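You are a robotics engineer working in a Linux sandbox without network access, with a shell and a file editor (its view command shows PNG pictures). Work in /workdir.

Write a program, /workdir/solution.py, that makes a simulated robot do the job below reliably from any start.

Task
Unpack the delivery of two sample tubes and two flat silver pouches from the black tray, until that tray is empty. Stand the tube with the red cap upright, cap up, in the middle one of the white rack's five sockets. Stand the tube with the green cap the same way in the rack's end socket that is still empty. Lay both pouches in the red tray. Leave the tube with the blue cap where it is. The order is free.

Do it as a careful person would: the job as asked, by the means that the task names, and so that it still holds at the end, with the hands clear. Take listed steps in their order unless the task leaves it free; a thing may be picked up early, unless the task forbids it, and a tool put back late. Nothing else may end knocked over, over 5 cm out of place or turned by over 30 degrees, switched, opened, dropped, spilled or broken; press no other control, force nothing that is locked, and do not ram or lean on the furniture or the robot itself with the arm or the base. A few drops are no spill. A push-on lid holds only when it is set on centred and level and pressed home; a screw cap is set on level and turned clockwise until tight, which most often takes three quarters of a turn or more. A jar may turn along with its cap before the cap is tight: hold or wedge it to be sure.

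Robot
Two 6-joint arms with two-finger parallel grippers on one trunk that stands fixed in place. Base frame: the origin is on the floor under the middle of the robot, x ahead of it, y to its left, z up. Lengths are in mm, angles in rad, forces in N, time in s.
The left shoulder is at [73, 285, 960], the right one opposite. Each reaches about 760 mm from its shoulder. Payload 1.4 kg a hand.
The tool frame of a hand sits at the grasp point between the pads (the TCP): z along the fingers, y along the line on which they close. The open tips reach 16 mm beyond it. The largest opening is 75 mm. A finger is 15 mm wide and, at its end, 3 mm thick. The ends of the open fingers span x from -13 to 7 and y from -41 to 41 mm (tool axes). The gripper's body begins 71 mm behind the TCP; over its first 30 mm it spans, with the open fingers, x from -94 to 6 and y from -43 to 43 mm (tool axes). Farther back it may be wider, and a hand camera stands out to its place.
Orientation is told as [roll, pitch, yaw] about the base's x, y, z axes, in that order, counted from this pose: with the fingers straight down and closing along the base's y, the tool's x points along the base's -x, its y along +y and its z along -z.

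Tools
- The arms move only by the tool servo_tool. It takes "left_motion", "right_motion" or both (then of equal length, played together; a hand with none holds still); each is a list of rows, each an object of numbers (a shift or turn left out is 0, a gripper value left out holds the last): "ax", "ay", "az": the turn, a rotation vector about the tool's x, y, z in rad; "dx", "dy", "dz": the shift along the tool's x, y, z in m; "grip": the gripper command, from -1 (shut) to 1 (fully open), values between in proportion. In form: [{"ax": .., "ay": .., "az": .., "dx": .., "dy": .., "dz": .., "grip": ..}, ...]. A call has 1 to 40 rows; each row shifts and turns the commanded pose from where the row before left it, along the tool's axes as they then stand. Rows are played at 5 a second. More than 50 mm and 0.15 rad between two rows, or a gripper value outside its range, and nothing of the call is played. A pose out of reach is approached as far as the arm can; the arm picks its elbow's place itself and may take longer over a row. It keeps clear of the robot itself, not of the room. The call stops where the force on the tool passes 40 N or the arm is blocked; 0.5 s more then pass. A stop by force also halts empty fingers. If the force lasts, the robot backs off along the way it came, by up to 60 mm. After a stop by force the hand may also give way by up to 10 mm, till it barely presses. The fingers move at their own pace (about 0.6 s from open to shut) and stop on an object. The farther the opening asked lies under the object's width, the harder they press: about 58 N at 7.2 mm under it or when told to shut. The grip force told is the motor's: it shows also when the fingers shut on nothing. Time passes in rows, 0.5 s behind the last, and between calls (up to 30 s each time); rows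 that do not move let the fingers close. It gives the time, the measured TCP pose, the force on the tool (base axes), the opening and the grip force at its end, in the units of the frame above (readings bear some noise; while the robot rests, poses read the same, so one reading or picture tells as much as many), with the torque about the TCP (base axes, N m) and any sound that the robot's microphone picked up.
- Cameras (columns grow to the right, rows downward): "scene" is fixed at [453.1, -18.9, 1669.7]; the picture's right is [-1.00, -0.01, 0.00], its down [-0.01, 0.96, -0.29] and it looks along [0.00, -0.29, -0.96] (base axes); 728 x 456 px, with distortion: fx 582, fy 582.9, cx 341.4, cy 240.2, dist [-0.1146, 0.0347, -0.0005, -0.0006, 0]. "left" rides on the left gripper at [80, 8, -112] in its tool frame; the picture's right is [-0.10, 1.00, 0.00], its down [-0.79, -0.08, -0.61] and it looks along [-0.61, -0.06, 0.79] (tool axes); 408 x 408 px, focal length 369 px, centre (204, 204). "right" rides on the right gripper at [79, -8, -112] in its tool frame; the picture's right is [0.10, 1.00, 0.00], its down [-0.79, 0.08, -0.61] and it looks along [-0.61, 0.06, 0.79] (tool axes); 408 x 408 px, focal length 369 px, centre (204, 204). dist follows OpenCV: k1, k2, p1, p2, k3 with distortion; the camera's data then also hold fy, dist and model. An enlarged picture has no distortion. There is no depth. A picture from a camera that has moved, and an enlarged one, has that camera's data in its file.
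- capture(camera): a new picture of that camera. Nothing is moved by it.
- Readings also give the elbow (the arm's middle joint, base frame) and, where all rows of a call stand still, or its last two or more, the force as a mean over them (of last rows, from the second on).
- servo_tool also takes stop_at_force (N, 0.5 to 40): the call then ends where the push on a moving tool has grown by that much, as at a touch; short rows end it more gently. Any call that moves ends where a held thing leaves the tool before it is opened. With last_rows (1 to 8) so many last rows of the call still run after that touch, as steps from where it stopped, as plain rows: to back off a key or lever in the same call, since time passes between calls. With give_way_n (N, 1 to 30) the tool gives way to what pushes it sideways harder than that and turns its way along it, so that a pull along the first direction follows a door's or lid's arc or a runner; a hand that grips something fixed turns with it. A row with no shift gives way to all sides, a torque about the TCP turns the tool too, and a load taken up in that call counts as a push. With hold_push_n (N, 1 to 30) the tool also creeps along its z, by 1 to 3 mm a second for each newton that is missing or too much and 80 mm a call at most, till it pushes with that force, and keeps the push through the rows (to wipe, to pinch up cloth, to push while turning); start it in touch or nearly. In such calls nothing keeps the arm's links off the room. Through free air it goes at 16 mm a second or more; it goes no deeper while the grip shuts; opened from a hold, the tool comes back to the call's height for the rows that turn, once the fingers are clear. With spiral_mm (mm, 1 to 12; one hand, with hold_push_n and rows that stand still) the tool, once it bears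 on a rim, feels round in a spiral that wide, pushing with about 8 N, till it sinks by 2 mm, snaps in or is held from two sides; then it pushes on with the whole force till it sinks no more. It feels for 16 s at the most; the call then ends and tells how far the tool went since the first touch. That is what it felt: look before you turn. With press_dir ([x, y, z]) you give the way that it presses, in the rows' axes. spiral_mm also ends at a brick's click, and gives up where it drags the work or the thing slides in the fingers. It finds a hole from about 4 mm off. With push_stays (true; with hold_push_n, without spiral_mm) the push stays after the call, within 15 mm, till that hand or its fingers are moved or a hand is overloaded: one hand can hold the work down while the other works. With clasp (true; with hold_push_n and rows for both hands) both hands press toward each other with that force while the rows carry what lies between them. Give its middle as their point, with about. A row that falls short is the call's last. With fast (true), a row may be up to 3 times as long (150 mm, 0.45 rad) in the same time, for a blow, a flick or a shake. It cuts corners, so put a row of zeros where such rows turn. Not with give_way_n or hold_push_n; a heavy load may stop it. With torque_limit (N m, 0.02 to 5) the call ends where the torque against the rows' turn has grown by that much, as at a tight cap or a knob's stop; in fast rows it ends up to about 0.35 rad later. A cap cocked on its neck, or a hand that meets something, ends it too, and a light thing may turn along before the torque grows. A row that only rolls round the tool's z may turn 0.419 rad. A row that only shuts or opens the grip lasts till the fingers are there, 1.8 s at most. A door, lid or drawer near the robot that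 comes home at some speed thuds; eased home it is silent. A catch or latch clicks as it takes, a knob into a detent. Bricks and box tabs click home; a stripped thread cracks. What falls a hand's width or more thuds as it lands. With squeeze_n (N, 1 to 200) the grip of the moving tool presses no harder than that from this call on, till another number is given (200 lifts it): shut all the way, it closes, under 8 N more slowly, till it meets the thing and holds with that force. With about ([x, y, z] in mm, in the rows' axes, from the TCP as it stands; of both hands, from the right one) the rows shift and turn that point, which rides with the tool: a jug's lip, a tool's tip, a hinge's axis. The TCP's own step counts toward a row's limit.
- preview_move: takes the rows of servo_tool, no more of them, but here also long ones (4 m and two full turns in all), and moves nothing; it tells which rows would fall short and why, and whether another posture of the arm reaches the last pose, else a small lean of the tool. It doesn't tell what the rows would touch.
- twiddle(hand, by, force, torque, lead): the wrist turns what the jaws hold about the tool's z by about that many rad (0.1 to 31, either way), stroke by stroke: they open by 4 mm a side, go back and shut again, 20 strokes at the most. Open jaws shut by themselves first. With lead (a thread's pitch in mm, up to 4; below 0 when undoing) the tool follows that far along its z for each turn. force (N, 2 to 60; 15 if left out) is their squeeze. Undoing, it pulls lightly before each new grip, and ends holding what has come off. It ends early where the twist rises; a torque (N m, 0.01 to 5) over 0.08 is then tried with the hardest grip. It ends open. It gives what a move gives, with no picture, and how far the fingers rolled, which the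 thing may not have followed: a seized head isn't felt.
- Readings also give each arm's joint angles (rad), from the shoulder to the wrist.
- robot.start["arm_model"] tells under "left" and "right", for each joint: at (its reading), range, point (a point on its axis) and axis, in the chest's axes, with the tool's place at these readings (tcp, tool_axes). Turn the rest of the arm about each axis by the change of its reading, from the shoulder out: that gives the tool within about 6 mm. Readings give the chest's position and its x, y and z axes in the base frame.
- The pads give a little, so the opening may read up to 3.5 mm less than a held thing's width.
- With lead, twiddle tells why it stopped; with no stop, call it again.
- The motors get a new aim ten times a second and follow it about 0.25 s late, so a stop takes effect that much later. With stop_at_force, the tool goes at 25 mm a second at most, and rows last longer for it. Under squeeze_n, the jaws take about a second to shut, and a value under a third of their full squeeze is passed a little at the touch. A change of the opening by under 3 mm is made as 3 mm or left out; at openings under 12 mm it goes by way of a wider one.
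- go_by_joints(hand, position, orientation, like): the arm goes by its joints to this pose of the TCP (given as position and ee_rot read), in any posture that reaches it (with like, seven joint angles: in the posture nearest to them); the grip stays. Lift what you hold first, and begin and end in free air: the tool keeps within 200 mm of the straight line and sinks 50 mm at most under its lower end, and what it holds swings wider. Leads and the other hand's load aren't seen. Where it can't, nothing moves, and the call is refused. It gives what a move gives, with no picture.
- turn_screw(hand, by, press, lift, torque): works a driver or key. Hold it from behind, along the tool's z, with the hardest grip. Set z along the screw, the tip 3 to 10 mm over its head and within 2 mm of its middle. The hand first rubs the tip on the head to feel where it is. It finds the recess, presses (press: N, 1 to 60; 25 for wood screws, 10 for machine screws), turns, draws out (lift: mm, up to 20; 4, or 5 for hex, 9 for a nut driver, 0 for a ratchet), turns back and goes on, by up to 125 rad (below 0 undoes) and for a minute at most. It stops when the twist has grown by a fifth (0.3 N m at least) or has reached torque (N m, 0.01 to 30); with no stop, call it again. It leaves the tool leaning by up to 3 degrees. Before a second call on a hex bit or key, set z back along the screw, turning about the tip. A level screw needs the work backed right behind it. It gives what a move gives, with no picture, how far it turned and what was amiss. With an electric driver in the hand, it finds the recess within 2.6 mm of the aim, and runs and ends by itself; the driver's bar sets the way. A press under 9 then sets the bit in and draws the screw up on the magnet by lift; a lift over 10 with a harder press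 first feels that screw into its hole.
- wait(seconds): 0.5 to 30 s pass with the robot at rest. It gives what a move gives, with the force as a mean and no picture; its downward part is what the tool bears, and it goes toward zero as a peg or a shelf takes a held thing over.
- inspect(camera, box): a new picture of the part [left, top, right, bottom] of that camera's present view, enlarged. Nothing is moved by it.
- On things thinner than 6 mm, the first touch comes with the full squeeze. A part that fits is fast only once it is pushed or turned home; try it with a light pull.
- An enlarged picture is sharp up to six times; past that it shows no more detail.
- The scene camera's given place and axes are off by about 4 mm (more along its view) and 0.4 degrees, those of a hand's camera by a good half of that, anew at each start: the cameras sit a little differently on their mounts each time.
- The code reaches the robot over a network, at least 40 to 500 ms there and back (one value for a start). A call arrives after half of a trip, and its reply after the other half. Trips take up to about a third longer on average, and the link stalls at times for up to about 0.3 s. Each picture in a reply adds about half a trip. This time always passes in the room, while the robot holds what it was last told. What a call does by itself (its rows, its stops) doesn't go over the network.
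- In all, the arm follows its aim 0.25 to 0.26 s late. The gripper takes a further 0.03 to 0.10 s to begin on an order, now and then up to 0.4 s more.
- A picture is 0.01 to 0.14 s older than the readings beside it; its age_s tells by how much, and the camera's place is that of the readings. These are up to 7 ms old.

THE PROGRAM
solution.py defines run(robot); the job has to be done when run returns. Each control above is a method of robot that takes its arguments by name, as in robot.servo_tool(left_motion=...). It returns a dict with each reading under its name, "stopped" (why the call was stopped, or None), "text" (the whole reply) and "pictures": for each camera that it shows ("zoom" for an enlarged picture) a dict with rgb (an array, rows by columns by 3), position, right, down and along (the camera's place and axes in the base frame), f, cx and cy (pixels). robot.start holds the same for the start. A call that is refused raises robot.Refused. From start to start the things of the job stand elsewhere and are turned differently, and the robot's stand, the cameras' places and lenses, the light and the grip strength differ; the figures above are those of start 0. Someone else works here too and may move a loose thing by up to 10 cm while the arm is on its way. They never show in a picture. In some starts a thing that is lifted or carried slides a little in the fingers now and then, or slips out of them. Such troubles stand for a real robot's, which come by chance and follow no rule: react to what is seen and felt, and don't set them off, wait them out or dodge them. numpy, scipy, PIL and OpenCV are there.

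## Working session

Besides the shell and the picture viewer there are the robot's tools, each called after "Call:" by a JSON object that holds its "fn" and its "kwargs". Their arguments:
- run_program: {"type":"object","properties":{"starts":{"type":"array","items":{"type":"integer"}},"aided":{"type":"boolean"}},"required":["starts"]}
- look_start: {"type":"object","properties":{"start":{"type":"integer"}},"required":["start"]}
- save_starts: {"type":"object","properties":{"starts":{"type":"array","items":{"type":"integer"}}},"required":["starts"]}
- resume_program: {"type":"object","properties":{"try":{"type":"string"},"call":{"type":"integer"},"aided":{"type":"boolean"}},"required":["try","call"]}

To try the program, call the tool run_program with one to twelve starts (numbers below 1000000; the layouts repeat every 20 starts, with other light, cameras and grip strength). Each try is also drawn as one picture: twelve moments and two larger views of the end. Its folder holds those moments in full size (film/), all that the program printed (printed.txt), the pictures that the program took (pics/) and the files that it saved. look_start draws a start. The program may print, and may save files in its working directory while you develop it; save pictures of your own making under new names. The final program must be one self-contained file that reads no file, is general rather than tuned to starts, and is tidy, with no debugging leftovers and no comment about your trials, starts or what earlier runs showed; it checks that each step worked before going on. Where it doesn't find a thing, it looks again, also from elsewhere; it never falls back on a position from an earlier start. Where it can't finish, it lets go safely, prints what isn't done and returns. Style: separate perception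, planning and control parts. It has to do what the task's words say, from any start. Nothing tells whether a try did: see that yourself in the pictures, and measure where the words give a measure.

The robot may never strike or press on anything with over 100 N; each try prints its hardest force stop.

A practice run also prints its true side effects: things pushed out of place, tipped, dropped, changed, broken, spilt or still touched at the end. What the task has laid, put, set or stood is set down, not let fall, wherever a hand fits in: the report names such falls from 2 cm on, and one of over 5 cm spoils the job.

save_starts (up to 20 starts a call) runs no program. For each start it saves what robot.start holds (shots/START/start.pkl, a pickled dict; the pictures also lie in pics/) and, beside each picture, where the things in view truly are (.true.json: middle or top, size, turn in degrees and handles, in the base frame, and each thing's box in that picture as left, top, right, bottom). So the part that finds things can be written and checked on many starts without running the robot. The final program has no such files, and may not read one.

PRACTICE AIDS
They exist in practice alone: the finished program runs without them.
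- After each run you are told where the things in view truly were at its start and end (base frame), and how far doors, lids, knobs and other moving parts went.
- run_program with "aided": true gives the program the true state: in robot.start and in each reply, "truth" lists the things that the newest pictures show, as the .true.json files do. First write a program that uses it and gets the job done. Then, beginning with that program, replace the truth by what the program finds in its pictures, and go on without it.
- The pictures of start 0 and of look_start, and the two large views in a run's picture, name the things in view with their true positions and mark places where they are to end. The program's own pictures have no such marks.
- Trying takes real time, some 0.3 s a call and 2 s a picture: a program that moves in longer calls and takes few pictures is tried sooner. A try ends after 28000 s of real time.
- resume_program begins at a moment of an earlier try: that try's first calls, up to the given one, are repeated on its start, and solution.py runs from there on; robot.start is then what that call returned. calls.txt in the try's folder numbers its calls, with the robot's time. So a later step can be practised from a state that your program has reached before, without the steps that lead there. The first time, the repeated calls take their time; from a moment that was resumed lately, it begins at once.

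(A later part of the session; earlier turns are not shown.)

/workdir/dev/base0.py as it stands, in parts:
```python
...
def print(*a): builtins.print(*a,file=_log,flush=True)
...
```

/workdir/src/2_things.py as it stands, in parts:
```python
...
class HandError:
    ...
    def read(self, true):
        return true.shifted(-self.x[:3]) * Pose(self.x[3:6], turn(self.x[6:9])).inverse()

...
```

Call:
{"fn": "run_program", "kwargs": {"starts": [33,34,36,38,39,32]}}

```text
start 33: the program ran to its end; ended at 195 s after 94 calls; force stops 0; side effects: none; picture: runs/024_start33/film.png
truly, at the start (base frame, mm): suspension tube middle [600.0, -410.0, 786.0], turned 0.0 degrees; tube rack third socket top [540.0, -300.0, 745.0], turned 0.0 degrees; suspension tube middle [480.0, -410.0, 786.0], turned 0.0 degrees; tube rack fifth socket top [620.0, -300.0, 745.0], turned 0.0 degrees; sample pouch middle [475.0, -550.0, 750.0]; tested tray middle [485.0, -147.0, 755.0], turned 13.0 degrees; sample pouch middle [605.0, -550.0, 750.0]; particle sizer power switch middle [485.0, 60.0, 820.0], turned to 7.0 degrees (shut -7.0, open 7.0); suspension tube middle [460.0, -300.0, 787.0], turned 0.0 degrees; waste hose middle [405.0, 66.0, 641.0]; tube rack middle [540.0, -300.0, 760.0], turned 0.0 degrees; supply hose middle [382.0, 175.0, 609.0]; accessory tray middle [540.0, -500.0, 754.0], turned 0.0 degrees
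truly, at the end (base frame, mm): suspension tube middle [541.0, -298.0, 787.0], turned 13.0 degrees; tube rack third socket top [540.0, -300.0, 745.0], turned 0.0 degrees; suspension tube middle [623.0, -298.0, 787.0], turned 17.0 degrees; tube rack fifth socket top [620.0, -300.0, 745.0], turned 0.0 degrees; sample pouch middle [493.0, -178.0, 763.0]; tested tray middle [485.0, -147.0, 755.0], turned 13.0 degrees; sample pouch middle [487.0, -119.0, 767.0]; suspension tube middle [460.0, -300.0, 787.0], turned 0.0 degrees; particle sizer power switch middle [485.0, 60.0, 820.0], turned to 7.0 degrees (shut -7.0, open 7.0); accessory tray middle [540.0, -500.0, 754.0], turned 0.0 degrees; tube rack middle [540.0, -300.0, 760.0], turned 0.0 degrees; waste hose middle [405.0, 66.0, 641.0]
truly, parts that move: particle sizer power switch turns from -7 (shut) to 7 (open) degrees: 7 at the start, 7 to 7 on the way, 7 at the end; hot plate heat dial turns from 0 (shut) to 180 (open) degrees: 0 at the start, 0 to 0 on the way, 0 at the end; hot plate power switch turns from -7 (shut) to 7 (open) degrees: -7 at the start, -7 to -7 on the way, -7 at the end
All is unpacked.

start 34: the program ran to its end; ended at 281 s after 116 calls; force stops 0; side effects: none; picture: runs/024_start34/film.png
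truly, at the start (base frame, mm): suspension tube middle [550.0, -460.0, 786.0], turned 0.0 degrees; tube rack third socket top [490.0, -350.0, 745.0], turned 0.0 degrees; suspension tube middle [430.0, -460.0, 786.0], turned 0.0 degrees; tube rack fifth socket top [570.0, -350.0, 745.0], turned 0.0 degrees; sample pouch middle [425.0, -600.0, 750.0]; tested tray middle [429.0, -204.0, 755.0], turned 174.0 degrees; sample pouch middle [555.0, -600.0, 750.0]; particle sizer cell door middle [369.0, 372.0, 962.0], turned to 0.0 degrees (shut 0.0, open 100.0); particle sizer bath lid middle [471.0, 138.0, 1197.0], turned to -0.0 degrees (shut 0.0, open 95.0); suspension tube middle [410.0, -350.0, 787.0], turned 0.0 degrees; accessory tray middle [490.0, -550.0, 754.0], turned 0.0 degrees; tube rack middle [490.0, -350.0, 760.0], turned 0.0 degrees
truly, at the end (base frame, mm): suspension tube middle [491.0, -349.0, 787.0], turned 10.0 degrees; tube rack third socket top [490.0, -350.0, 745.0], turned 0.0 degrees; suspension tube middle [572.0, -349.0, 787.0], turned 17.0 degrees; tube rack fifth socket top [570.0, -350.0, 745.0], turned 0.0 degrees; sample pouch middle [412.0, -233.0, 767.0]; tested tray middle [429.0, -204.0, 755.0], turned 174.0 degrees; sample pouch middle [450.0, -181.0, 771.0]; particle sizer cell door middle [369.0, 372.0, 962.0], turned to 0.0 degrees (shut 0.0, open 100.0); particle sizer bath lid middle [471.0, 138.0, 1197.0], turned to -0.0 degrees (shut 0.0, open 95.0); suspension tube middle [410.0, -350.0, 787.0], turned 0.0 degrees; tube rack middle [490.0, -350.0, 760.0], turned 0.0 degrees; accessory tray middle [492.0, -549.0, 754.0], turned 0.0 degrees
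truly, parts that move: particle sizer cell door turns from 0 (shut) to 100 (open) degrees: 0 at the start, 0 to 0 on the way, 0 at the end; particle sizer bath lid turns from 0 (shut) to 95 (open) degrees: -0 at the start, -0 to -0 on the way, -0 at the end; particle sizer power switch turns from -7 (shut) to 7 (open) degrees: 7 at the start, 7 to 7 on the way, 7 at the end; hot plate heat dial turns from 0 (shut) to 180 (open) degrees: 0 at the start, 0 to 0 on the way, 0 at the end; hot plate power switch turns from -7 (shut) to 7 (open) degrees: -7 at the start, -7 to -7 on the way, -7 at the end
All is unpacked.

start 36: the program ran to its end; ended at 198 s after 94 calls; force stops 0; side effects: none; picture: runs/024_start36/film.png
truly, at the start (base frame, mm): suspension tube middle [550.0, -410.0, 786.0], turned 0.0 degrees; tube rack third socket top [490.0, -300.0, 745.0], turned 0.0 degrees; suspension tube middle [430.0, -410.0, 786.0], turned 0.0 degrees; tube rack fifth socket top [570.0, -300.0, 745.0], turned 0.0 degrees; sample pouch middle [425.0, -550.0, 750.0]; tested tray middle [503.0, -141.0, 755.0], turned 177.0 degrees; sample pouch middle [555.0, -550.0, 750.0]; particle sizer power switch middle [435.0, 60.0, 820.0], turned to 7.0 degrees (shut -7.0, open 7.0); waste hose middle [355.0, 66.0, 641.0]; suspension tube middle [410.0, -300.0, 787.0], turned 0.0 degrees; supply hose middle [332.0, 175.0, 609.0]; tube rack middle [490.0, -300.0, 760.0], turned 0.0 degrees; accessory tray middle [490.0, -500.0, 754.0], turned 0.0 degrees
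truly, at the end (base frame, mm): suspension tube middle [492.0, -299.0, 787.0], turned 13.0 degrees; suspension tube middle [572.0, -301.0, 787.0], turned 4.0 degrees; tube rack fifth socket top [570.0, -300.0, 745.0], turned 0.0 degrees; sample pouch middle [502.0, -175.0, 763.0]; tested tray middle [503.0, -141.0, 755.0], turned 177.0 degrees; sample pouch middle [519.0, -122.0, 769.0]; particle sizer power switch middle [435.0, 60.0, 820.0], turned to 7.0 degrees (shut -7.0, open 7.0); suspension tube middle [410.0, -300.0, 787.0], turned 0.0 degrees; accessory tray middle [490.0, -500.0, 754.0], turned 0.0 degrees; tube rack middle [490.0, -300.0, 760.0], turned 0.0 degrees; waste hose middle [355.0, 66.0, 641.0]; supply hose middle [332.0, 175.0, 609.0]
truly, parts that move: particle sizer power switch turns from -7 (shut) to 7 (open) degrees: 7 at the start, 7 to 7 on the way, 7 at the end
All is unpacked.

start 38: the program ran to its end; ended at 250 s after 116 calls; force stops 0; side effects: none; picture: runs/024_start38/film.png
truly, at the start (base frame, mm): suspension tube middle [550.0, -410.0, 786.0], turned 0.0 degrees; tube rack third socket top [490.0, -300.0, 745.0], turned 0.0 degrees; suspension tube middle [430.0, -410.0, 786.0], turned 0.0 degrees; tube rack fifth socket top [570.0, -300.0, 745.0], turned 0.0 degrees; sample pouch middle [425.0, -550.0, 750.0]; tested tray middle [530.0, -164.0, 755.0], turned 6.0 degrees; sample pouch middle [555.0, -550.0, 750.0]; particle sizer power switch middle [435.0, 60.0, 820.0], turned to 7.0 degrees (shut -7.0, open 7.0); suspension tube middle [410.0, -300.0, 787.0], turned 0.0 degrees; accessory tray middle [490.0, -500.0, 754.0], turned 0.0 degrees; tube rack middle [490.0, -300.0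, 760.0], turned 0.0 degrees; waste hose middle [355.0, 66.0, 641.0]; supply hose middle [332.0, 175.0, 609.0]
truly, at the end (base frame, mm): suspension tube middle [490.0, -299.0, 787.0], turned 14.0 degrees; tube rack third socket top [490.0, -300.0, 745.0], turned 0.0 degrees; suspension tube middle [572.0, -299.0, 787.0], turned 15.0 degrees; tube rack fifth socket top [570.0, -300.0, 745.0], turned 0.0 degrees; sample pouch middle [540.0, -202.0, 764.0]; tested tray middle [530.0, -164.0, 755.0], turned 6.0 degrees; sample pouch middle [532.0, -159.0, 769.0]; particle sizer drain key middle [352.0, 105.0, 925.0], slid to -0.0 (shut 0.0, open 3.0); particle sizer power switch middle [435.0, 60.0, 820.0], turned to 7.0 degrees (shut -7.0, open 7.0); suspension tube middle [410.0, -300.0, 787.0], turned 0.0 degrees; accessory tray middle [490.0, -499.0, 754.0], turned 0.0 degrees; tube rack middle [490.0, -300.0, 760.0], turned 0.0 degrees; waste hose middle [355.0, 66.0, 641.0]; supply hose middle [332.0, 175.0, 609.0]
truly, parts that move: particle sizer power switch turns from -7 (shut) to 7 (open) degrees: 7 at the start, 7 to 7 on the way, 7 at the end; particle sizer drain key slides from 0 (shut) to 3 (open) mm: -0 at the start, -0 to -0 on the way, -0 at the end
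All is unpacked.

start 39: the program ran to its end; ended at 215 s after 93 calls; force stops 0; side effects: none; picture: runs/024_start39/film.png
truly, at the start (base frame, mm): suspension tube middle [600.0, -410.0, 786.0], turned 0.0 degrees; tube rack third socket top [540.0, -300.0, 745.0], turned 0.0 degrees; suspension tube middle [480.0, -410.0, 786.0], turned 0.0 degrees; tube rack fifth socket top [620.0, -300.0, 745.0], turned 0.0 degrees; sample pouch middle [475.0, -550.0, 750.0]; tested tray middle [513.0, -158.0, 755.0], turned 21.0 degrees; sample pouch middle [605.0, -550.0, 750.0]; particle sizer drain key middle [402.0, 105.0, 925.0], slid to -0.0 (shut 0.0, open 3.0); particle sizer run key middle [402.0, 146.0, 925.0], slid to -0.0 (shut 0.0, open 3.0); particle sizer sonic key middle [402.0, 187.0, 925.0], slid to -0.0 (shut 0.0, open 3.0); particle sizer power switch middle [485.0, 60.0, 820.0], turned to 7.0 degrees (shut -7.0, open 7.0); particle sizer blank key middle [402.0, 228.0, 925.0], slid to -0.0 (shut 0.0, open 3.0); suspension tube middle [460.0, -300.0, 787.0], turned 0.0 degrees; waste hose middle [405.0, 66.0, 641.0]; tube rack middle [540.0, -300.0, 760.0], turned 0.0 degrees; supply hose middle [382.0, 175.0, 609.0]
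truly, at the end (base frame, mm): suspension tube middle [541.0, -300.0, 787.0], turned 13.0 degrees; suspension tube middle [622.0, -299.0, 787.0], turned 15.0 degrees; tube rack fifth socket top [620.0, -300.0, 745.0], turned 0.0 degrees; sample pouch middle [503.0, -142.0, 763.0]; tested tray middle [513.0, -158.0, 755.0], turned 21.0 degrees; sample pouch middle [533.0, -192.0, 766.0]; particle sizer drain key middle [402.0, 105.0, 925.0], slid to -0.0 (shut 0.0, open 3.0); particle sizer run key middle [402.0, 146.0, 925.0], slid to -0.0 (shut 0.0, open 3.0); particle sizer sonic key middle [402.0, 187.0, 925.0], slid to -0.0 (shut 0.0, open 3.0); particle sizer blank key middle [402.0, 228.0, 925.0], slid to -0.0 (shut 0.0, open 3.0); suspension tube middle [460.0, -300.0, 787.0], turned 0.0 degrees; particle sizer power switch middle [485.0, 60.0, 820.0], turned to 7.0 degrees (shut -7.0, open 7.0); accessory tray middle [546.0, -501.0, 754.0], turned 1.0 degrees; waste hose middle [405.0, 66.0, 641.0]; tube rack middle [540.0, -300.0, 760.0], turned 0.0 degrees
truly, parts that move: particle sizer drain key slides from 0 (shut) to 3 (open) mm: -0 at the start, -0 to -0 on the way, -0 at the end; particle sizer run key slides from 0 (shut) to 3 (open) mm: -0 at the start, -0 to -0 on the way, -0 at the end; particle sizer sonic key slides from 0 (shut) to 3 (open) mm: -0 at the start, -0 to -0 on the way, -0 at the end; particle sizer power switch turns from -7 (shut) to 7 (open) degrees: 7 at the start, 7 to 7 on the way, 7 at the end; particle sizer blank key slides from 0 (shut) to 3 (open) mm: -0 at the start, -0 to -0 on the way, -0 at the end
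All is unpacked.

start 32: the program ran to its end; ended at 203 s after 94 calls; force stops 0; side effects: none; picture: runs/024_start32/film.png
truly, at the start (base frame, mm): suspension tube middle [600.0, -410.0, 786.0], turned 0.0 degrees; tube rack third socket top [540.0, -300.0, 745.0], turned 0.0 degrees; suspension tube middle [480.0, -410.0, 786.0], turned 0.0 degrees; tube rack fifth socket top [620.0, -300.0, 745.0], turned 0.0 degrees; sample pouch middle [475.0, -550.0, 750.0]; tested tray middle [554.0, -135.0, 755.0], turned 176.0 degrees; sample pouch middle [605.0, -550.0, 750.0]; particle sizer drain key middle [402.0, 105.0, 925.0], slid to -0.0 (shut 0.0, open 3.0); particle sizer power switch middle [485.0, 60.0, 820.0], turned to 7.0 degrees (shut -7.0, open 7.0); suspension tube middle [460.0, -300.0, 787.0], turned 0.0 degrees; waste hose middle [405.0, 66.0, 641.0]; accessory tray middle [540.0, -500.0, 754.0], turned 0.0 degrees; tube rack middle [540.0, -300.0, 760.0], turned 0.0 degrees; supply hose middle [382.0, 175.0, 609.0]; particle sizer bath lid middle [521.0, 188.0, 1197.0], turned to -0.0 degrees (shut 0.0, open 95.0)
truly, at the end (base frame, mm): suspension tube middle [540.0, -301.0, 787.0], turned 14.0 degrees; tube rack third socket top [540.0, -300.0, 745.0], turned 0.0 degrees; suspension tube middle [621.0, -299.0, 787.0], turned 15.0 degrees; tube rack fifth socket top [620.0, -300.0, 745.0], turned 0.0 degrees; sample pouch middle [549.0, -174.0, 762.0]; tested tray middle [554.0, -135.0, 755.0], turned 176.0 degrees; sample pouch middle [560.0, -129.0, 770.0]; particle sizer drain key middle [402.0, 105.0, 925.0], slid to -0.0 (shut 0.0, open 3.0); suspension tube middle [460.0, -300.0, 787.0], turned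 0.0 degrees; particle sizer power switch middle [485.0, 60.0, 820.0], turned to 7.0 degrees (shut -7.0, open 7.0); accessory tray middle [541.0, -500.0, 754.0], turned 0.0 degrees; particle sizer bath lid middle [521.0, 188.0, 1197.0], turned to -0.0 degrees (shut 0.0, open 95.0); tube rack middle [540.0, -300.0, 760.0], turned 0.0 degrees; waste hose middle [405.0, 66.0, 641.0]
truly, parts that move: particle sizer drain key slides from 0 (shut) to 3 (open) mm: -0 at the start, -0 to -0 on the way, -0 at the end; particle sizer power switch turns from -7 (shut) to 7 (open) degrees: 7 at the start, 7 to 7 on the way, 7 at the end; particle sizer bath lid turns from 0 (shut) to 95 (open) degrees: -0 at the start, -0 to -0 on the way, -0 at the end; hot plate power switch turns from -7 (shut) to 7 (open) degrees: -7 at the start, -7 to -7 on the way, -7 at the end
All is unpacked.
```

```bash
cd /workdir; cat dev/sl.sh | head -30; dev/sl.sh 024_start34 024_start38 024_start39; cat dev/ends.py
```

```text
#!/bin/bash
# short log
for r in "$@"; do echo == $r; python3 - $r <<'Q'
import sys,re
L=open(f'/workdir/runs/{sys.argv[1]}/log.txt').read().split('\n'); out=''; last=''
for l in L:
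    b=l.split('] ',1)[-1].strip(); n=re.search(r'#(\d+)',l); n=n[1] if n else ''
    if b.startswith(('pinch','plan')): out+=f'\n#{n} '
    if b.startswith('mv'):
        m=re.search(r'off \[(.*?)\].*F \[(.*?)\] w (\S+) g (\S+)(.*)',b); last=f'w{float(m[3]):.0f} o{float(m[1].replace(","," ").split()[-1]):.0f}'
        if m[5].strip(): out+=' !'+m[5].strip()[:50]
    elif b.startswith(('closed','laid')): out+=f' |#{n} '+b+' '+last
    elif b.startswith('pressed'): out+=' p'+b.strip(']').replace(',',' ').split()[-1]
    elif b.startswith('TRUE') and 'pouch' in b: out+=' | '+re.sub(r'TRUE (\w+ )?(\w+) (\(.*?\)).*',r'T\3',b).replace('.00','')
    elif b.startswith('TRUE') and 'tube' not in b or b.startswith('TRUE tube'): out+=' | '+b[:60]
    elif b.startswith('pouch'): out+=' | '+b.split('> ')[-1]
    elif b.startswith('cling'): out+=' '+b
    elif b.startswith(('pinch','lay')): out+=' | '+b.split()[0]+' '+b.split('tilt=')[-1]
    elif b.startswith('slid'): out+=' s'+b.split('x=')[1].replace(',',' ').strip('[]').split()[-1]
    elif b.startswith('swung'): out+=' SW'+b.split('r=')[1]
    elif b.startswith('in ['): out+=' |'+b
    elif b.startswith('tubes='): out+=f' |#{n} SURVEY '+re.sub(r' z\[.*?\]','',b.split('pouches=')[1])
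    elif b.startswith(('TROUBLE','Traceback')): out+=f' |#{n} '+b
print(re.sub(' +',' ',out))
Q
done
== 024_start34
 |#2 SURVEY ((<[ 425.1 -600. 753.1] yaw-90.0>, 1.05), (<[ 555.1 -602.5 753.1] yaw-84.0>, 1.02)) foil=(0.00) out=0.00
#4 s0. SW[-0.96, 0.57] s-0.23 s-0.09 |in [ -1.8 0.6 -18.1] |#24 SURVEY ((<[ 425.1 -600. 753.1] yaw-90.0>, 1.05), (<[ 555.1 -602.5 753.1] yaw-84.0>, 1.02)) foil=(0.00) out=0.00
#24 s0.1 SW[-1.4 0.2] s-0.02 s-0.07 |in [ 0.2 -0.1 -13.6] |#44 SURVEY ((<[ 425.1 -600. 753.1] yaw-90.0>, 1.05), (<[ 555.1 -602.5 753.1] yaw-84.0>, 1.02)) foil=(0.00) out=0.00
#44 | pinch 0.00 | seen=0.95 share=0.94 p3.4 p3. |#53 closed [ 5.5 -2. 2.9] w22 o16 | lay 0.00 |#60 laid [ 1. 0.5 45.4] w0 o5 |#67 SURVEY ((<[ 555.1 -602.5 753.1] yaw-84.0>, 1.06), (<[ 458.1 -500. 753.1] yaw114.1>, 0.29)) foil=(0.00) out=0.00
#67 | pinch 0.00 | seen=1.00 share=0.85 p4.1 p-0.8 p-1. |#77 closed [ 0.6 -0.5 -1.7] w21 o15 | lay 0.00 |#85 laid [ 0.5 0.1 10.7] w11 o5 |#92 SURVEY ((<[ 555.1 -600. 753.1] yaw-84.0>, 1.04)) foil=(0.00, 0.45) out=0.00
#92 | pinch 32.00 | seen=0.85 share=0.93 p6.2 p5.7 |#101 closed [10.7 -5.7 6.4] w28 o21 | lay 36.00 |#109 laid [ 5.3 1.6 15.5] w6 o7 |#116 SURVEY () foil=(0.00, 0.45, 0.81) out=0.00
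== 024_start38
 |#3 SURVEY ((<[ 422.5 -542.5 750.2] yaw-90.0>, 1.07), (<[ 552.5 -542.5 750.2] yaw-84.0>, 1.04)) foil=(0.00) out=0.00
#5 s-0. SW[-1. 0.7] s-0.36 s-0.0 |in [ -0.1 -0. -11.8] |#25 SURVEY ((<[ 422.5 -542.5 750.2] yaw-90.0>, 1.06), (<[ 552.5 -542.5 750.2] yaw-84.0>, 1.04)) foil=(0.00) out=0.00
#25 s0.1 SW[-1.1 0.1] s0.04 s-0.05 |in [ -1.2 -0.6 -14.2] |#45 SURVEY ((<[ 422.5 -542.5 750.2] yaw-90.0>, 1.06), (<[ 552.5 -542.5 750.2] yaw-84.0>, 1.04)) foil=(0.00) out=0.00
#45 | pinch 0.00 | seen=0.95 share=0.96 p4.5 p4.1 |#54 closed [5.2 0. 4.3] w23 o16 | lay 8.00 |#61 laid [ 1.9 -0.1 48.2] w0 o8 |#68 SURVEY ((<[ 552.5 -542.5 750.2] yaw-84.0>, 1.07), (<[ 490.8 -418.6 750.2] yaw139.2>, 0.45)) foil=(0.00) out=0.00
#68 | pinch 0.00 | seen=1.00 share=0.88 p1.7 p1.4 |#77 closed [ 2.9 -2.3 1.1] w22 o13 | lay 8.00 |#85 laid [ 1. -1.1 13.2] w11 o7 |#92 SURVEY ((<[ 552.5 -542.5 750.2] yaw-84.0>, 1.06)) foil=(0.00, 0.57) out=0.00
#92 | pinch 26.00 | seen=0.89 share=0.96 p4.2 p3.8 |#101 closed [ 8.2 -5.2 4.1] w22 o19 | lay 28.00 |#109 laid [ 4.8 1.7 13.3] w6 o11 |#116 SURVEY () foil=(0.00, 0.57, 0.83) out=0.00
== 024_start39
 |#3 SURVEY ((<[ 482.5 -547.6 750.5] yaw-90.0>, 1.05), (<[ 612.5 -547.6 750.5] yaw-84.0>, 1.04)) foil=(0.00) out=0.00
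#5 s-0.2 SW[-1.1 0.2] s-0.04 s-0.03 SW[0.2 2.6] |in [ 0.7 0.2 -12.5] |#25 SURVEY ((<[ 482.5 -547.6 750.5] yaw-90.0>, 1.05), (<[ 612.5 -547.6 750.5] yaw-84.0>, 1.04)) foil=(0.00) out=0.00
#25 s1.3 SW[-0.69, 0.29] s0.05 s-0.01 |in [ 1. 0.4 -14.2] |#45 SURVEY ((<[ 482.5 -547.6 750.5] yaw-90.0>, 1.05), (<[ 612.5 -547.6 750.5] yaw-84.0>, 1.04)) foil=(0.00) out=0.00
#45 | pinch 0.00 | seen=0.93 share=0.95 p0.7 p0.3 |#54 closed [2.3 0.7 0.3] w22 o13 | lay 0.00 |#62 laid [-0.5 0.5 16.3] w4 o14 |#69 SURVEY ((<[ 612.5 -547.6 750.5] yaw-84.0>, 1.05)) foil=(0.00, 0.41) out=0.00
#69 | pinch 38.00 | seen=0.86 share=0.95 p2.9 p2.7 |#78 closed [ 4.2 -3.2 2.9] w25 o20 | lay 36.00 |#86 laid [ 2.5 0.9 12.4] w6 o9 |#93 SURVEY () foil=(0.00, 0.41, 0.93) out=0.02
import sys,glob
exec(open('/workdir/dev/lib.py').read())
ims=[]
for run in sys.argv[1:]:
    f=sorted(glob.glob(f'/workdir/runs/{run}/pics/*_scene.png'))[-1]; v=View(load(f))
    c=pickle.load(open(f'/workdir/runs/{run}/calls.pkl','rb'))
    st=int(run.split('start')[1])%20; b=true_fix(st)['black tray'].p
    pl=Plan(v,750,((b[0]-190,b[1]-170),(b[0]+170,b[1]+500)),1.25)
    im=pl.redraw(np.asarray(load(f)['rgb'],np.float32))[::-1].copy().clip(0,255).astype('u1'); cv2.putText(im,run,(3,14),0,.5,(255,255,0)); ims.append(im)
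save('/tmp/m.png',np.hstack(ims))
```

View /workdir/runs/024_start34/film.png

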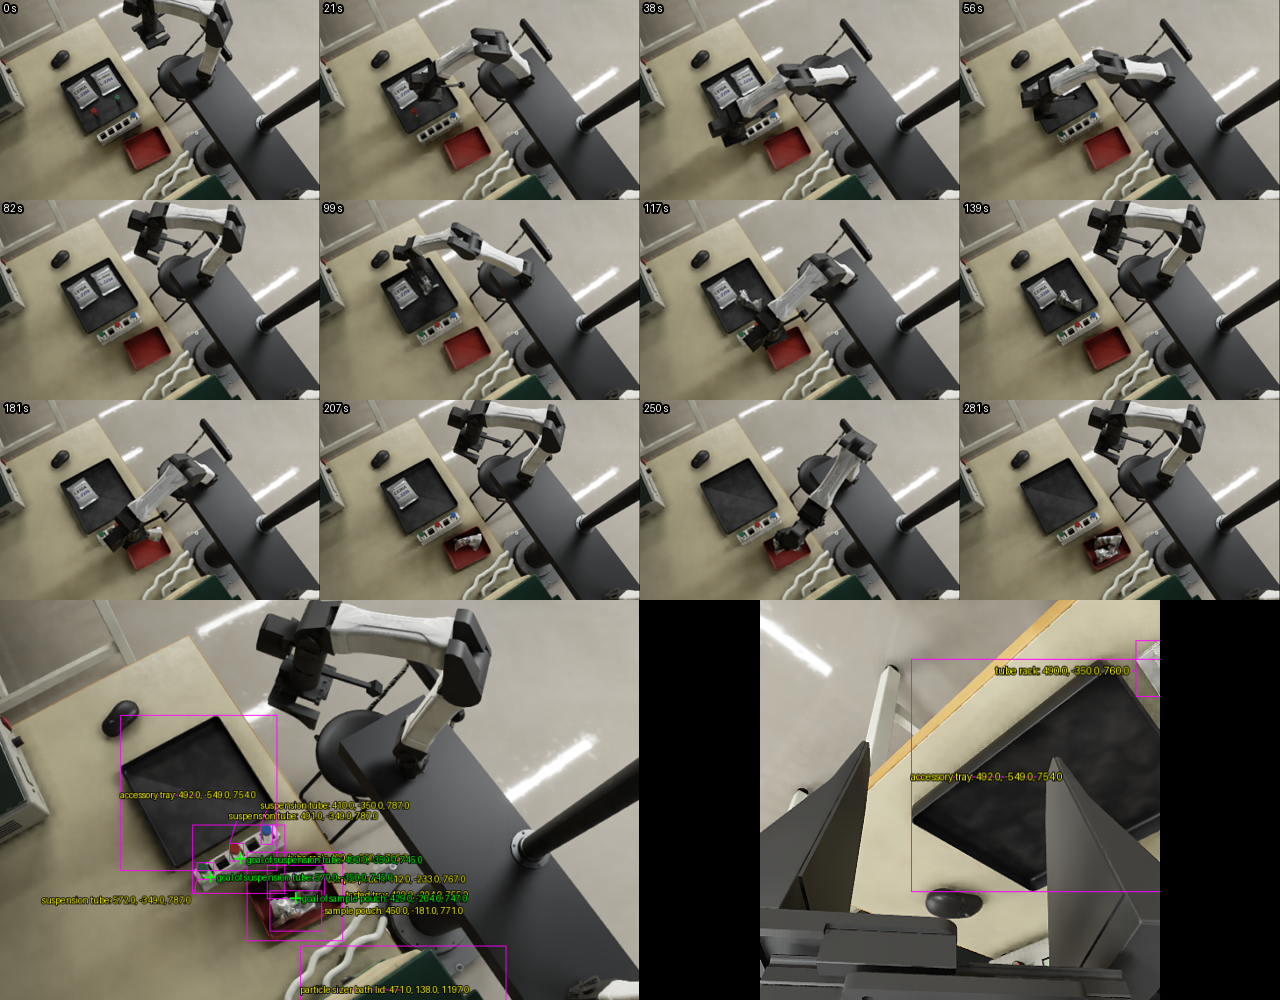

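```bash
cd /workdir; for s in 34 38; do echo == $s; awk '/pinch hand/{n++} n==1' runs/024_start$s/log.txt | grep -v "glance\|pressed" | sed -n '5,24p' | cut -c1-170; done; echo; for r in runs/01[5-9]* runs/024*; do echo -n "$(basename $r): "; grep -A1 "closed\|laid" $r/log.txt >/dev/null; python3 - $r <<'Q'
import sys,re
L=open(sys.argv[1]+'/log.txt').read().split('\n'); on=False; out=''
for l in L:
    if 'closed' in l: on=True; out+=' |'
    if on and ' mv ' in l: out+=' %.0f'%float(re.search(r' w (\S+)',l)[1])+('!' if 'left the' in l else '')
    if 'laid' in l or 'TROUBLE' in l: on=False
print(out[:150])
Q
done
```

```text
== 34
[91s #48]    mv r 5 aim [ 425.1 -597.   773.1] off [ 1.1 -1.9  7.3] tilt 0.82 F [-0.5  0.9  2.1] w 74.90 g 0.00 
[94s #49]    mv r 8 aim [ 424.  -595.1  750.8] off [ 2.4 -2.4 13.6] tilt 0.57 F [-2.2  2.3  4. ] w 74.90 g 0.00 
[95s #50]    mv r 3 aim [ 423.  -594.3  747.8] off [ 3.  -3.9 16.2] tilt 0.58 F [-5.2  3.4  4.5] w 74.90 g 0.10 
[99s #51]    mv r 6 aim [ 423.  -594.3  747.8] off [ 6.4 -4.3 16. ] tilt 1.44 F [-1.9  1.8  5.2] w 44.50 g 0.40 
[103s #52]    mv r 6 aim [ 423.  -594.3  747.8] off [ 7.5 -4.5 16. ] tilt 1.70 F [-2.4  1.9  5.6] w 22.00 g 12.50 
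[105s #53]    mv r 3 aim [ 423.  -594.3  747.8] off [ 7.6 -4.7 16.1] tilt 1.70 F [-2.4  2.9  4.8] w 22.00 g 12.20 
[105s #53] closed [ 5.5 -2.   2.9]
[108s #54]    mv r 9 aim [ 425.1 -597.   806.1] off [-3.1  1.6 -8.4] tilt 1.18 F [ 3.7 -2.6 -2.8] w 20.50 g 16.20 
[108s #54] lay hand=<[ 428.7 -226.   761.1] yaw174.2 z[  0.    0.  -57.3]> tilt=0.00
[111s #55]    mv r 10 aim [ 425.1 -597.   917.1] off [ -2.4   2.1 -11.7] tilt 3.21 F [ 1.  -0.1 -3.7] w 20.10 g 16.20 
[117s #57]    mv r 20 aim [ 428.7 -226.   921.1] off [-0.  -0.9 -3.1] tilt 0.63 F [5.4 0.5 0. ] w 0.00 g 29.80 
[120s #58]    mv r 8 aim [ 428.7 -226.   826.1] off [1.7 0.3 6. ] tilt 0.76 F [ 0.  -0.6  2.2] w 0.00 g 29.80 
[120s #59] new red 0.00
[122s #60]    mv r 4 aim [ 428.7 -226.   801.1] off [1.  0.5 5.4] tilt 0.76 F [-1.5 -0.9  1.6] w 0.00 g 29.80 
[122s #60] laid [ 1.   0.5 45.4]
[125s #61]    mv r 11 aim [ 428.7 -226.   801.1] off [-1.4  0.4  2.3] tilt 0.15 F [-1.9 -0.6  1.3] w 61.90 g 0.00 
[127s #62]    mv r 3 aim [ 428.7 -226.   806.1] off [-2.8 -0.2 -1.7] tilt 0.35 F [-1.9 -1.   0. ] w 61.90 g 0.00 
[128s #63]    mv r 4 aim [ 428.7 -226.   842.1] off [-3.4 -0.3 -6.4] tilt 1.05 F [ 0.  -0.1 -1.3] w 61.90 g 0.10 
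[133s #64]    mv r 4 aim [ 428.7 -226.   842.1] off [-2.1 -0.2 -3.6] tilt 0.76 F [ 0.8 -0.1 -1.2] w 0.00 g 10.80 
[135s #65]    mv r 3 aim [ 428.7 -226.   842.1] off [-2.  -0.2 -3.5] tilt 0.64 F [ 2.1  1.4 -1. ] w 74.90 g 0.10 
== 38
[84s #49]    mv r 5 aim [ 422.5 -539.5  770.2] off [ 1.5 -1.7  5.5] tilt 0.80 F [-2.9  1.3  2.5] w 74.90 g 0.20 
[86s #50]    mv r 7 aim [ 421.  -537.8  749.7] off [ 2.9 -2.6 13. ] tilt 0.57 F [-2.6  0.2  3.9] w 74.90 g 0.10 
[88s #51]    mv r 3 aim [ 420.  -537.1  746.7] off [ 3.9 -3.2 15.6] tilt 0.67 F [-0.2 -0.5  4.4] w 74.90 g 0.00 
[91s #52]    mv r 6 aim [ 420.  -537.1  746.7] off [ 6.2 -2.5 15.3] tilt 1.24 F [-2.2  2.2  3.6] w 43.90 g 0.20 
[94s #53]    mv r 6 aim [ 420.  -537.1  746.7] off [ 7.7 -2.5 15.7] tilt 1.52 F [ 0.3 -0.7  5.8] w 23.10 g 9.60 
[96s #54]    mv r 3 aim [ 420.  -537.1  746.7] off [ 7.6 -2.4 15.8] tilt 1.54 F [ 0.7 -0.5  6.5] w 22.80 g 8.70 
[96s #54] closed [5.2 0.  4.3]
[98s #55]    mv r 9 aim [ 422.5 -539.5  803.2] off [ -3.1   2.3 -10.6] tilt 1.21 F [ 5.3 -4.6 -2.8] w 20.80 g 17.70 
[98s #55] lay hand=<[ 522.1 -178.3  758.3] yaw-174.1 z[  7.9   0.8 -56.7]> tilt=8.00
[101s #56]    mv r 10 aim [ 422.5 -539.5  914.2] off [ -1.4   1.  -12.3] tilt 1.50 F [ 1.4 -2.4 -2.1] w 20.10 g 16.70 
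[107s #58]    mv r 24 aim [ 522.1 -178.3  918.3] off [-0.3 -0.8  2.6] tilt 12.98 F [ 2.7 -0.8  1.1] w 0.00 g 17.30 
[110s #59]    mv r 8 aim [ 522.1 -178.3  823.3] off [1.6 0.  6.4] tilt 8.67 F [-2.3 -0.5  0.6] w 0.00 g 16.80 
[110s #60] new red 0.00
[111s #61]    mv r 4 aim [ 522.1 -178.3  798.3] off [ 1.9 -0.1  8.2] tilt 9.01 F [0.2 0.4 1.5] w 0.00 g 17.80 
[111s #61] laid [ 1.9 -0.1 48.2]
[114s #62]    mv r 11 aim [ 522.1 -178.3  798.3] off [-0.2 -0.7  2.1] tilt 8.04 F [-5.4 -1.7  0. ] w 62.00 g 0.00 
[116s #63]    mv r 3 aim [ 522.1 -178.3  803.3] off [-0.3 -1.1 -1.1] tilt 7.98 F [-5.1 -0.6 -0.7] w 62.00 g 0.00 
[117s #64]    mv r 4 aim [ 522.1 -178.3  839.3] off [-3.2 -2.1 -9.4] tilt 6.95 F [ 0.8 -0.4 -1.5] w 62.00 g 0.10 
[122s #65]    mv r 4 aim [ 522.1 -178.3  839.3] off [-1.7 -1.4 -3.3] tilt 7.47 F [-1.3 -0.6 -1.3] w 0.00 g 10.90 
[124s #66]    mv r 3 aim [ 522.1 -178.3  839.3] off [-1.7 -1.5 -3.2] tilt 7.47 F [ 3.6  0.9 -0.1] w 74.90 g 0.20 

015_start22: 
016_start20:  | 22 22 0 | 25 25 25 25 22 22 | 20 20 19 19 19 19
016_start21:  | 24 24 14 14 14 14 | 22 22 6 6 6 6
016_start22:  | 22 22 0 | 21 21 12 12 11 8 | 16 16 14 14 14 14
016_start23:  | 26 26 11 11 11 11 | 3 3 3 3 3 3
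016_start24:  | 21 15 14 14 14 14 | 24 0 | 22 21 21 21 21 21
016_start25:  | 23 23 0 | 22 22 15 15 15 15 | 18 18 12 8 8 8
017_start0:  | 16 15 14 14 7 8 7 6 6 6 | 0 45 45
017_start1:  | 16 16 14 14 14 14 12 9 9 8 | 19 7 4 4 4 4 3 3 3 3
017_start10:  | 21 18 12 11 10 6 4 4 4 4 | 17 7 6 6 6 6 6 6 6 6
017_start17:  | 14 13 13 12 12 11 12 11 10 11 | 19 19 8 8 8 5 5 5 5 5
017_start2:  | 20 20 10 4 4 3 3 3 3 3 | 16 6 4 3 3 3 2 2 3 2
017_start3:  | 22 22 0 45 75 75 75 75 75 75 44 25 25 | 13 0 45
017_start4:  | 15 15 15 15 14 14 14 14 14 14 | 20 13 11 11 5 5 5 5 5 5
017_start5:  | 16 11 8 6 4 4 4 4 4 4 | 18 18 7 8 8 8 8 8 7 7
017_start6:  | 22 22 13 12 12 12 12 12 12 12 | 4 0 45
017_start7:  | 22 22 0 45 75 75 75 75 75 75 44 27 23 | 23 21 45
017_start8:  | 15 14 12 8 6 5 5 4 4 4 | 20 16 2 2 2 2 2 45
017_start9:  | 15 15 14 14 14 7 7 6 6 6 | 22 22 0 45
018_start2: 
018_start7: 
018_start8: 
019_start26:  | 21 20 10 9 9 9 9 | 16 15 5 5 5 5 5 | 17 0 | 13 0 | 18 1 | 15 0 | 17 0
019_start27:  | 21 21 11 6 6 4 3 | 20 13 9 8 8 8 8
019_start28:  | 21 13 12 12 10 10 10 | 17 7 6 6 6 6 6
019_start29:  | 14 14 12 12 11 11 11 | 19 15 15 15 14 14 14
019_start30:  | 19 13 12 12 12 12 11 | 21 16 4 4 4 4 4
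019_start31:  | 18 18 7 6 6 6 6 | 20 20 13 9 9 9 9
024_start32:  | 19 14 14 14 14 14 14 | 13 12 10 10 10 10 10
024_start33:  | 14 14 13 13 13 13 12 | 19 18 6 7 7 8 8
024_start34:  | 20 20 0 0 0 | 18 17 11 11 11 11 11 | 14 8 6 6 6 6 6
024_start36:  | 14 14 14 13 13 13 12 | 14 14 12 12 12 12 10
024_start38:  | 21 20 0 0 0 | 20 19 12 12 12 11 11 | 20 19 6 6 6 6 6
024_start39:  | 18 11 4 4 4 4 4 | 14 8 6 7 6 6 6
```

```bash
cd /workdir; for f in dev/p{4,5,6,7,8,9}.py; do echo "#### $f"; cat $f | cut -c1-200 | head -48; done; ls runs/024_start34; cat dev/ps.sh
```

```text
#### dev/p4.py
P = {}
def tubes(job):
    for colour, number in job.SOCKETS.items():
        job.insert_tube(colour, job.take_tube(colour, job.lookout.socket(number)))
def snap(job, tag):
    r = job.robot.capture(camera='right')
    cv2.imwrite(f'x_{_state["n"]:03d}_{tag}.png', np.asarray(r['pictures']['right']['rgb'])[:, :, ::-1])
def orient(closing, theta, pitch, sign):
    """closing: bearing from outer finger to inner; theta: lean toward closing; sign: tool y = sign*closing; pitch: lean away from camera."""
    heading = closing - sign * np.pi / 2
    return turn(level(closing + np.pi / 2) * -theta) @ hand_pose(np.zeros(3), heading, pitch).R
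def tip_pose(point, R, w, sign):
    """outer finger's inner tip edge at point (xy), lowest corner at point z"""
    tip = np.array([-3, -sign * w / 2, 16.])
    corners = np.array([[x, -sign * (w / 2 + t), 16.] for x in (-8, 2) for t in (0, 3)])
    p = point - R @ tip
    p[2] = point[2] - (corners @ R.T)[:, 2].min()
    return Pose(p, R)
def pick(job, closing, theta, point, w):
    best = None
    for sign in (1, -1):
        for pitch in sorted(np.arange(-46, 47, 2), key=abs):
            R = orient(closing, theta, pitch * DEG, sign); h = tip_pose(point, R, w, sign)
            if job.planner.reaches(h, h.shifted(UP * 70)):
                q = job.arm.reach.solve(job.arm.error.read(h))
                cost = abs(pitch) + 10 * abs(q[5])
                if best is None or cost < best[0]: best = (cost, R, sign, pitch)
                break
    return best
def touch(job, pose_at):
    arm = job.arm
    job.travel(pose_at(60), opening=arm.asked_opening); job.lookout.glance()
    job.go(pose_at(40), pose_at(8), pace=12); job.go(arm.led(pose_at(-8)), pace=4)
    dz = arm.pose.p[2] - pose_at(0).p[2]; note('touch', dz=dz)
    job.go(pose_at(40), pace=15)
    return dz
def act(job, pose, w=None, **kw):
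    for _ in range(5):
        s = job.arm.move(pose, opening=w, **kw)
        if not s or 'left the' not in s: return s
def close(job, pose_of_w, w0, w1, rows, **kw):
    arm = job.arm
    for _ in range(5):
        ws = np.linspace(w0, w1, rows + 1)[1:]
        s = arm.play([arm.error.read(pose_of_w(w)) for w in list(ws) + [w1]], list(ws) + [w1], **kw)
        if not s: return
        w0 = max(arm.opening, w1)

#### dev/p5.py
P = {}
def tubes(job):
    for colour, number in job.SOCKETS.items():
        job.insert_tube(colour, job.take_tube(colour, job.lookout.socket(number)))
def snap(job, tag):
    r = job.robot.capture(camera='right')
    cv2.imwrite(f'x_{_state["n"]:03d}_{tag}.png', np.asarray(r['pictures']['right']['rgb'])[:, :, ::-1])
def orient(closing, theta, pitch, sign):
    """closing: bearing from outer finger to inner; theta: lean toward closing; sign: tool y = sign*closing; pitch: lean away from camera."""
    heading = closing - sign * np.pi / 2
    return turn(level(closing + np.pi / 2) * -theta) @ hand_pose(np.zeros(3), heading, pitch).R
def tip_pose(point, R, w, sign):
    """outer finger's inner tip edge at point (xy), lowest corner at point z"""
    tip = np.array([-3, -sign * w / 2, 16.])
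    corners = np.array([[x, -sign * (w / 2 + t), 16.] for x in (-8, 2) for t in (0, 3)])
    p = point - R @ tip
    p[2] = point[2] - (corners @ R.T)[:, 2].min()
    return Pose(p, R)
def pick(job, closing, theta, point, w):
    best = None
    for sign in (1, -1):
        for pitch in sorted(np.arange(-46, 47, 2), key=abs):
            R = orient(closing, theta, pitch * DEG, sign); h = tip_pose(point, R, w, sign)
            if job.planner.reaches(h, h.shifted(UP * 70)):
                q = job.arm.reach.solve(job.arm.error.read(h))
                cost = abs(pitch) + 10 * abs(q[5])
                if best is None or cost < best[0]: best = (cost, R, sign, pitch)
                break
    return best
def touch(job, pose_at):
    arm = job.arm
    job.travel(pose_at(60), opening=arm.asked_opening); job.lookout.glance()
    job.go(pose_at(40), pose_at(8), pace=12); job.go(arm.led(pose_at(-8)), pace=4)
    dz = arm.pose.p[2] - pose_at(0).p[2]; note('touch', dz=dz)
    job.go(pose_at(40), pace=15)
    return dz
def act(job, pose, w=None, **kw):
    for _ in range(5):
        s = job.arm.move(pose, opening=w, **kw)
        if not s or 'left the' not in s: return s
def close(job, pose_of_w, w0, w1, rows, **kw):
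    arm = job.arm
    for _ in range(5):
        ws = np.linspace(w0, w1, rows + 1)[1:]
        s = arm.play([arm.error.read(pose_of_w(w)) for w in list(ws) + [w1]], list(ws) + [w1], **kw)
        if not s: return
        w0 = max(arm.opening, w1)

#### dev/p6.py
def run(robot):
    st = which(robot)
    job = Job(robot); arm, lk = job.arm, job.lookout
    if job.idle.pose.p[1] < 150: job.idle.move(folded_hand(job.idle.reach, -65 * DEG, 240, 90))
    job.look_round(); job.find_hand()
    sk = job.tasks[2]
    force = (6, 12, 24)[st % 3]
    paces = ((8, 8, 22, 22, 36, 36), (22, 22, 8, 8, 36, 36))[(st // 3) % 2]
    sk.CARRY_FORCE = force
    for k in range(2):
        lk.pouches = [p for p in lk.pouches if p.flat and not sk.tries(p)]
        if not lk.pouches: break
        ws = []
        try:
            sk.take(); ws.append(('lift', arm.opening))
            sk.rise(160, pace=14); ws.append(('rise', arm.opening)); sk.check_hold()
            arm.reply = robot.wait(seconds=6); ws.append(('wait', arm.opening)); sk.check_hold()
            home = arm.target
            hand = job.planner.laying(job.room(), 1, sk.held); above = job.planner.raised(hand, hand.p[2] + 160)
            for i, pace in enumerate(paces):
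                sk.travel((above, home)[i % 2], pouch_spheres(sk.held), pace=pace); ws.append((pace, arm.opening)); sk.check_hold()
        except Trouble as t:
            pass
        note('RESULT', st, k, 'F', force, ' '.join(f'{a}:{w:.0f}' for a, w in ws))
        job.let_go(sk)
        if k == 0: job.look_round()
#### dev/p7.py
def true_tube(robot, near):
    robot.capture(camera='scene')
    ts = [t for t in robot.truth if t['name'] == 'suspension tube']
    return min(ts, key=lambda t: apart(t['centre'], near))
def snap(job, tag):
    r = job.robot.capture(camera='right')
    note(tag, [{k: v for k, v in t.items() if k not in ('box', 'name', 'size')} for t in r.get('truth', []) if t['name'] == 'suspension tube' and apart(t['centre'], job.arm.pose.p) < 90])
def run(robot):
    st = which(robot)
    job = Job(robot); arm, lk = job.arm, job.lookout; job.robot = robot
    if job.idle.pose.p[1] < 150: job.idle.move(folded_hand(job.idle.reach, -65 * DEG, 240, 90))
    job.look_round(); job.find_hand()
    sk = job.tasks[0]
    sk.take(); sk.lift()
    foot = (arm.pose * sk.held).p; heading = arm.reach.outward(foot)
    hand = arm.target
    turned = Pose(hand.p + UP * 10, turn(level(heading - np.pi / 2) * 45 * DEG) @ hand.R)
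    sk.go(turned, pace=12); snap(job, 'tilted')
    for force in (4, 3, 2, 1.5, 1):
        arm.grip(0, rows=6, squeeze_n=force); snap(job, f'F{force}')
    arm.grip(0, rows=4, squeeze_n=25); snap(job, 'tight')
    arm.grip(50); sk.held = None
    job.rise(130); job.look_round(); note(robot.truth)
#### dev/p8.py
def pz(job, tag):
    r = job.robot.capture(camera='right')
    note('RES', tag, [tuple(int(v) for v in t['centre']) for t in r.get('truth', []) if t['name'] == 'sample pouch' and apart(t['centre'], job.lookout.fixtures['red tray'].p) < 130])
def run(robot):
    st = which(robot); variant = st % 4
    job = Job(robot); arm, lk = job.arm, job.lookout; job.robot = robot
    if job.idle.pose.p[1] < 150: job.idle.move(folded_hand(job.idle.reach, -65 * DEG, 240, 90))
    job.look_round(); job.find_hand()
    sk = job.tasks[2]
    comes = job.planner.laying
    def laying(room, side, held): return comes(room, side * 0.55, held)
    job.planner.laying = laying
    if variant == 3:
        pinch = job.planner.pinch
        job.planner.pinch = lambda room, p: (pinch(room, p)[0], 52.0)
    def set_down(hand, opening):
        sk.go(hand.shifted(UP * 40), pace=12)
        if sk.holding() and variant != 0:
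            sk.go(hand.shifted(UP * 25), pace=10)
            sk.go(arm.led(hand.shifted(UP * 10)), pace=5)
        elif sk.holding():
            sk.go(arm.led(hand.shifted(UP * 26)), pace=8)
        note("laid", arm.pose.p - hand.p)
        arm.grip(opening, rows=10)
        sk.held = None
        sk.go(hand.shifted(UP * 45), pace=8)
        sk.rise(85, pace=15)
        arm.grip(0)
        pz(job, f'v{variant} before')
        sk.go(hand.shifted(UP * 30), pace=10, opening=0 if variant != 2 else 14)
        sk.go(arm.led(hand.shifted(UP * 4)), pace=4)
        note('patted', arm.pose.p - hand.p, arm.pose.p - arm.target.p)
        if variant != 2: arm.grip(opening, rows=10)
        sk.go(hand.shifted(UP * 45), pace=8)
        sk.rise(85, pace=15)
        arm.grip(FULL_OPENING, rows=2); arm.grip(0)
        pz(job, f'v{variant} after')
        arm.grip(FULL_OPENING, rows=2)
    sk.set_down = set_down
    for k in range(2):
        if not lk.pouches: break
        try:
            job.carry_out(sk)
        except Trouble as t:
            note('TROUBLE', t); job.let_go(sk)
        job.look_round()
#### dev/p9.py
def run(robot):
    st = which(robot); rng = np.random.default_rng(st)
    job = Job(robot); arm, lk = job.arm, job.lookout; job.robot = robot
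    if job.idle.pose.p[1] < 150: job.idle.move(folded_hand(job.idle.reach, -65 * DEG, 240, 90))
    job.look_round(); job.find_hand()
    for sk in job.tasks[:2]:
        try:
            if sk.colour not in lk.tubes: continue
            sk.take()
            socket = lk.socket(SOCKETS[sk.colour]); mouth = socket + UP * SOCKET_DEPTH
            heading = job.planner.upright_heading(sk.room(), lambda foot, h: hand_for_upright(sk.held, foot, h), socket, 55, at_a_stretch=True)
            sk.lift()
            aside = level(heading + np.sign(wrap(bearing(arm.pose.p - mouth) - heading)) * 145 * DEG) * 45
            a, b, c = arm.target, hand_for_upright(sk.held, mouth + UP * 22, heading).shifted(aside), hand_for_upright(sk.held, mouth + UP * 30, heading)
            s = rng.uniform(0.1, 1.25); note('DROP', sk.colour, s)
            poses = [a.toward(b, u) for u in np.linspace(0, 1, 9)[1:]] + [b.toward(c, u) for u in (.33, .66, 1)]
            k = int(s * 8)
            arm.play([arm.error.read(p) for p in poses], [0 if i < k else 34 for i in range(len(poses))])
            sk.held = None
        except Trouble as t:
            note('TROUBLE', t)
        arm.grip(50); job.rise(140); job.look_round()
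    ts = [t for t in robot.truth if t['name'] == 'suspension tube']
    note('TUBES', ts)
    for t in ts:
        p = np.array(t['centre'], float)
        if apart(p, lk.socket(-2)) < 10 or p[2] < 735: continue
        for dh in (0, rng.choice([-45, 45])):
            h = arm.reach.outward(p) + dh * DEG
            pose = job.planner.raised(hand_pose(p - level(h) * 15, h, 8 * DEG), lk.bench + 135)
            if pose is None: continue
            job.travel(pose, opening=75); lk.glance()
calls.pkl
calls.txt
film
film.png
log.txt
pics
printed.txt
solution.py
#!/bin/bash
for r in "$@"; do echo == $r; python3 - $r <<'P'
import sys,re
L=open(f'/workdir/runs/{sys.argv[1]}/log.txt').read().split('\n'); out=''; last=''; on=False
for l in L:
    b=l.split('] ',1)[-1].strip()
    if b.startswith('pinch'): on=True; out+='\n'
    if not on: continue
    if b.startswith('mv'):
        m=re.search(r'F \[(.*?)\] w (\S+) g (\S+)(.*)',b); last=f'w{float(m[2]):.0f} g{float(m[3]):.1f} Fz{m[1].replace(","," ").split()[-1]}'
        if m[4].strip(): out+=' !'+('LEFT' if 'left the' in m[4] else m[4].strip()[:40])
    elif b.startswith(('closed','pressed','laid')): out+=' | '+b+' '+last
    elif b.startswith('TRUE'): out+=' | '+re.sub(r'TRUE (\w+ )?(\w+) (\(.*?\)).*',r'T\2\3',b).replace('.00','')
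    elif b.startswith(('pinch','touch','mode','TROUBLE','lay')): out+=' | '+b
print(re.sub(' +',' ',out))
P
done
```

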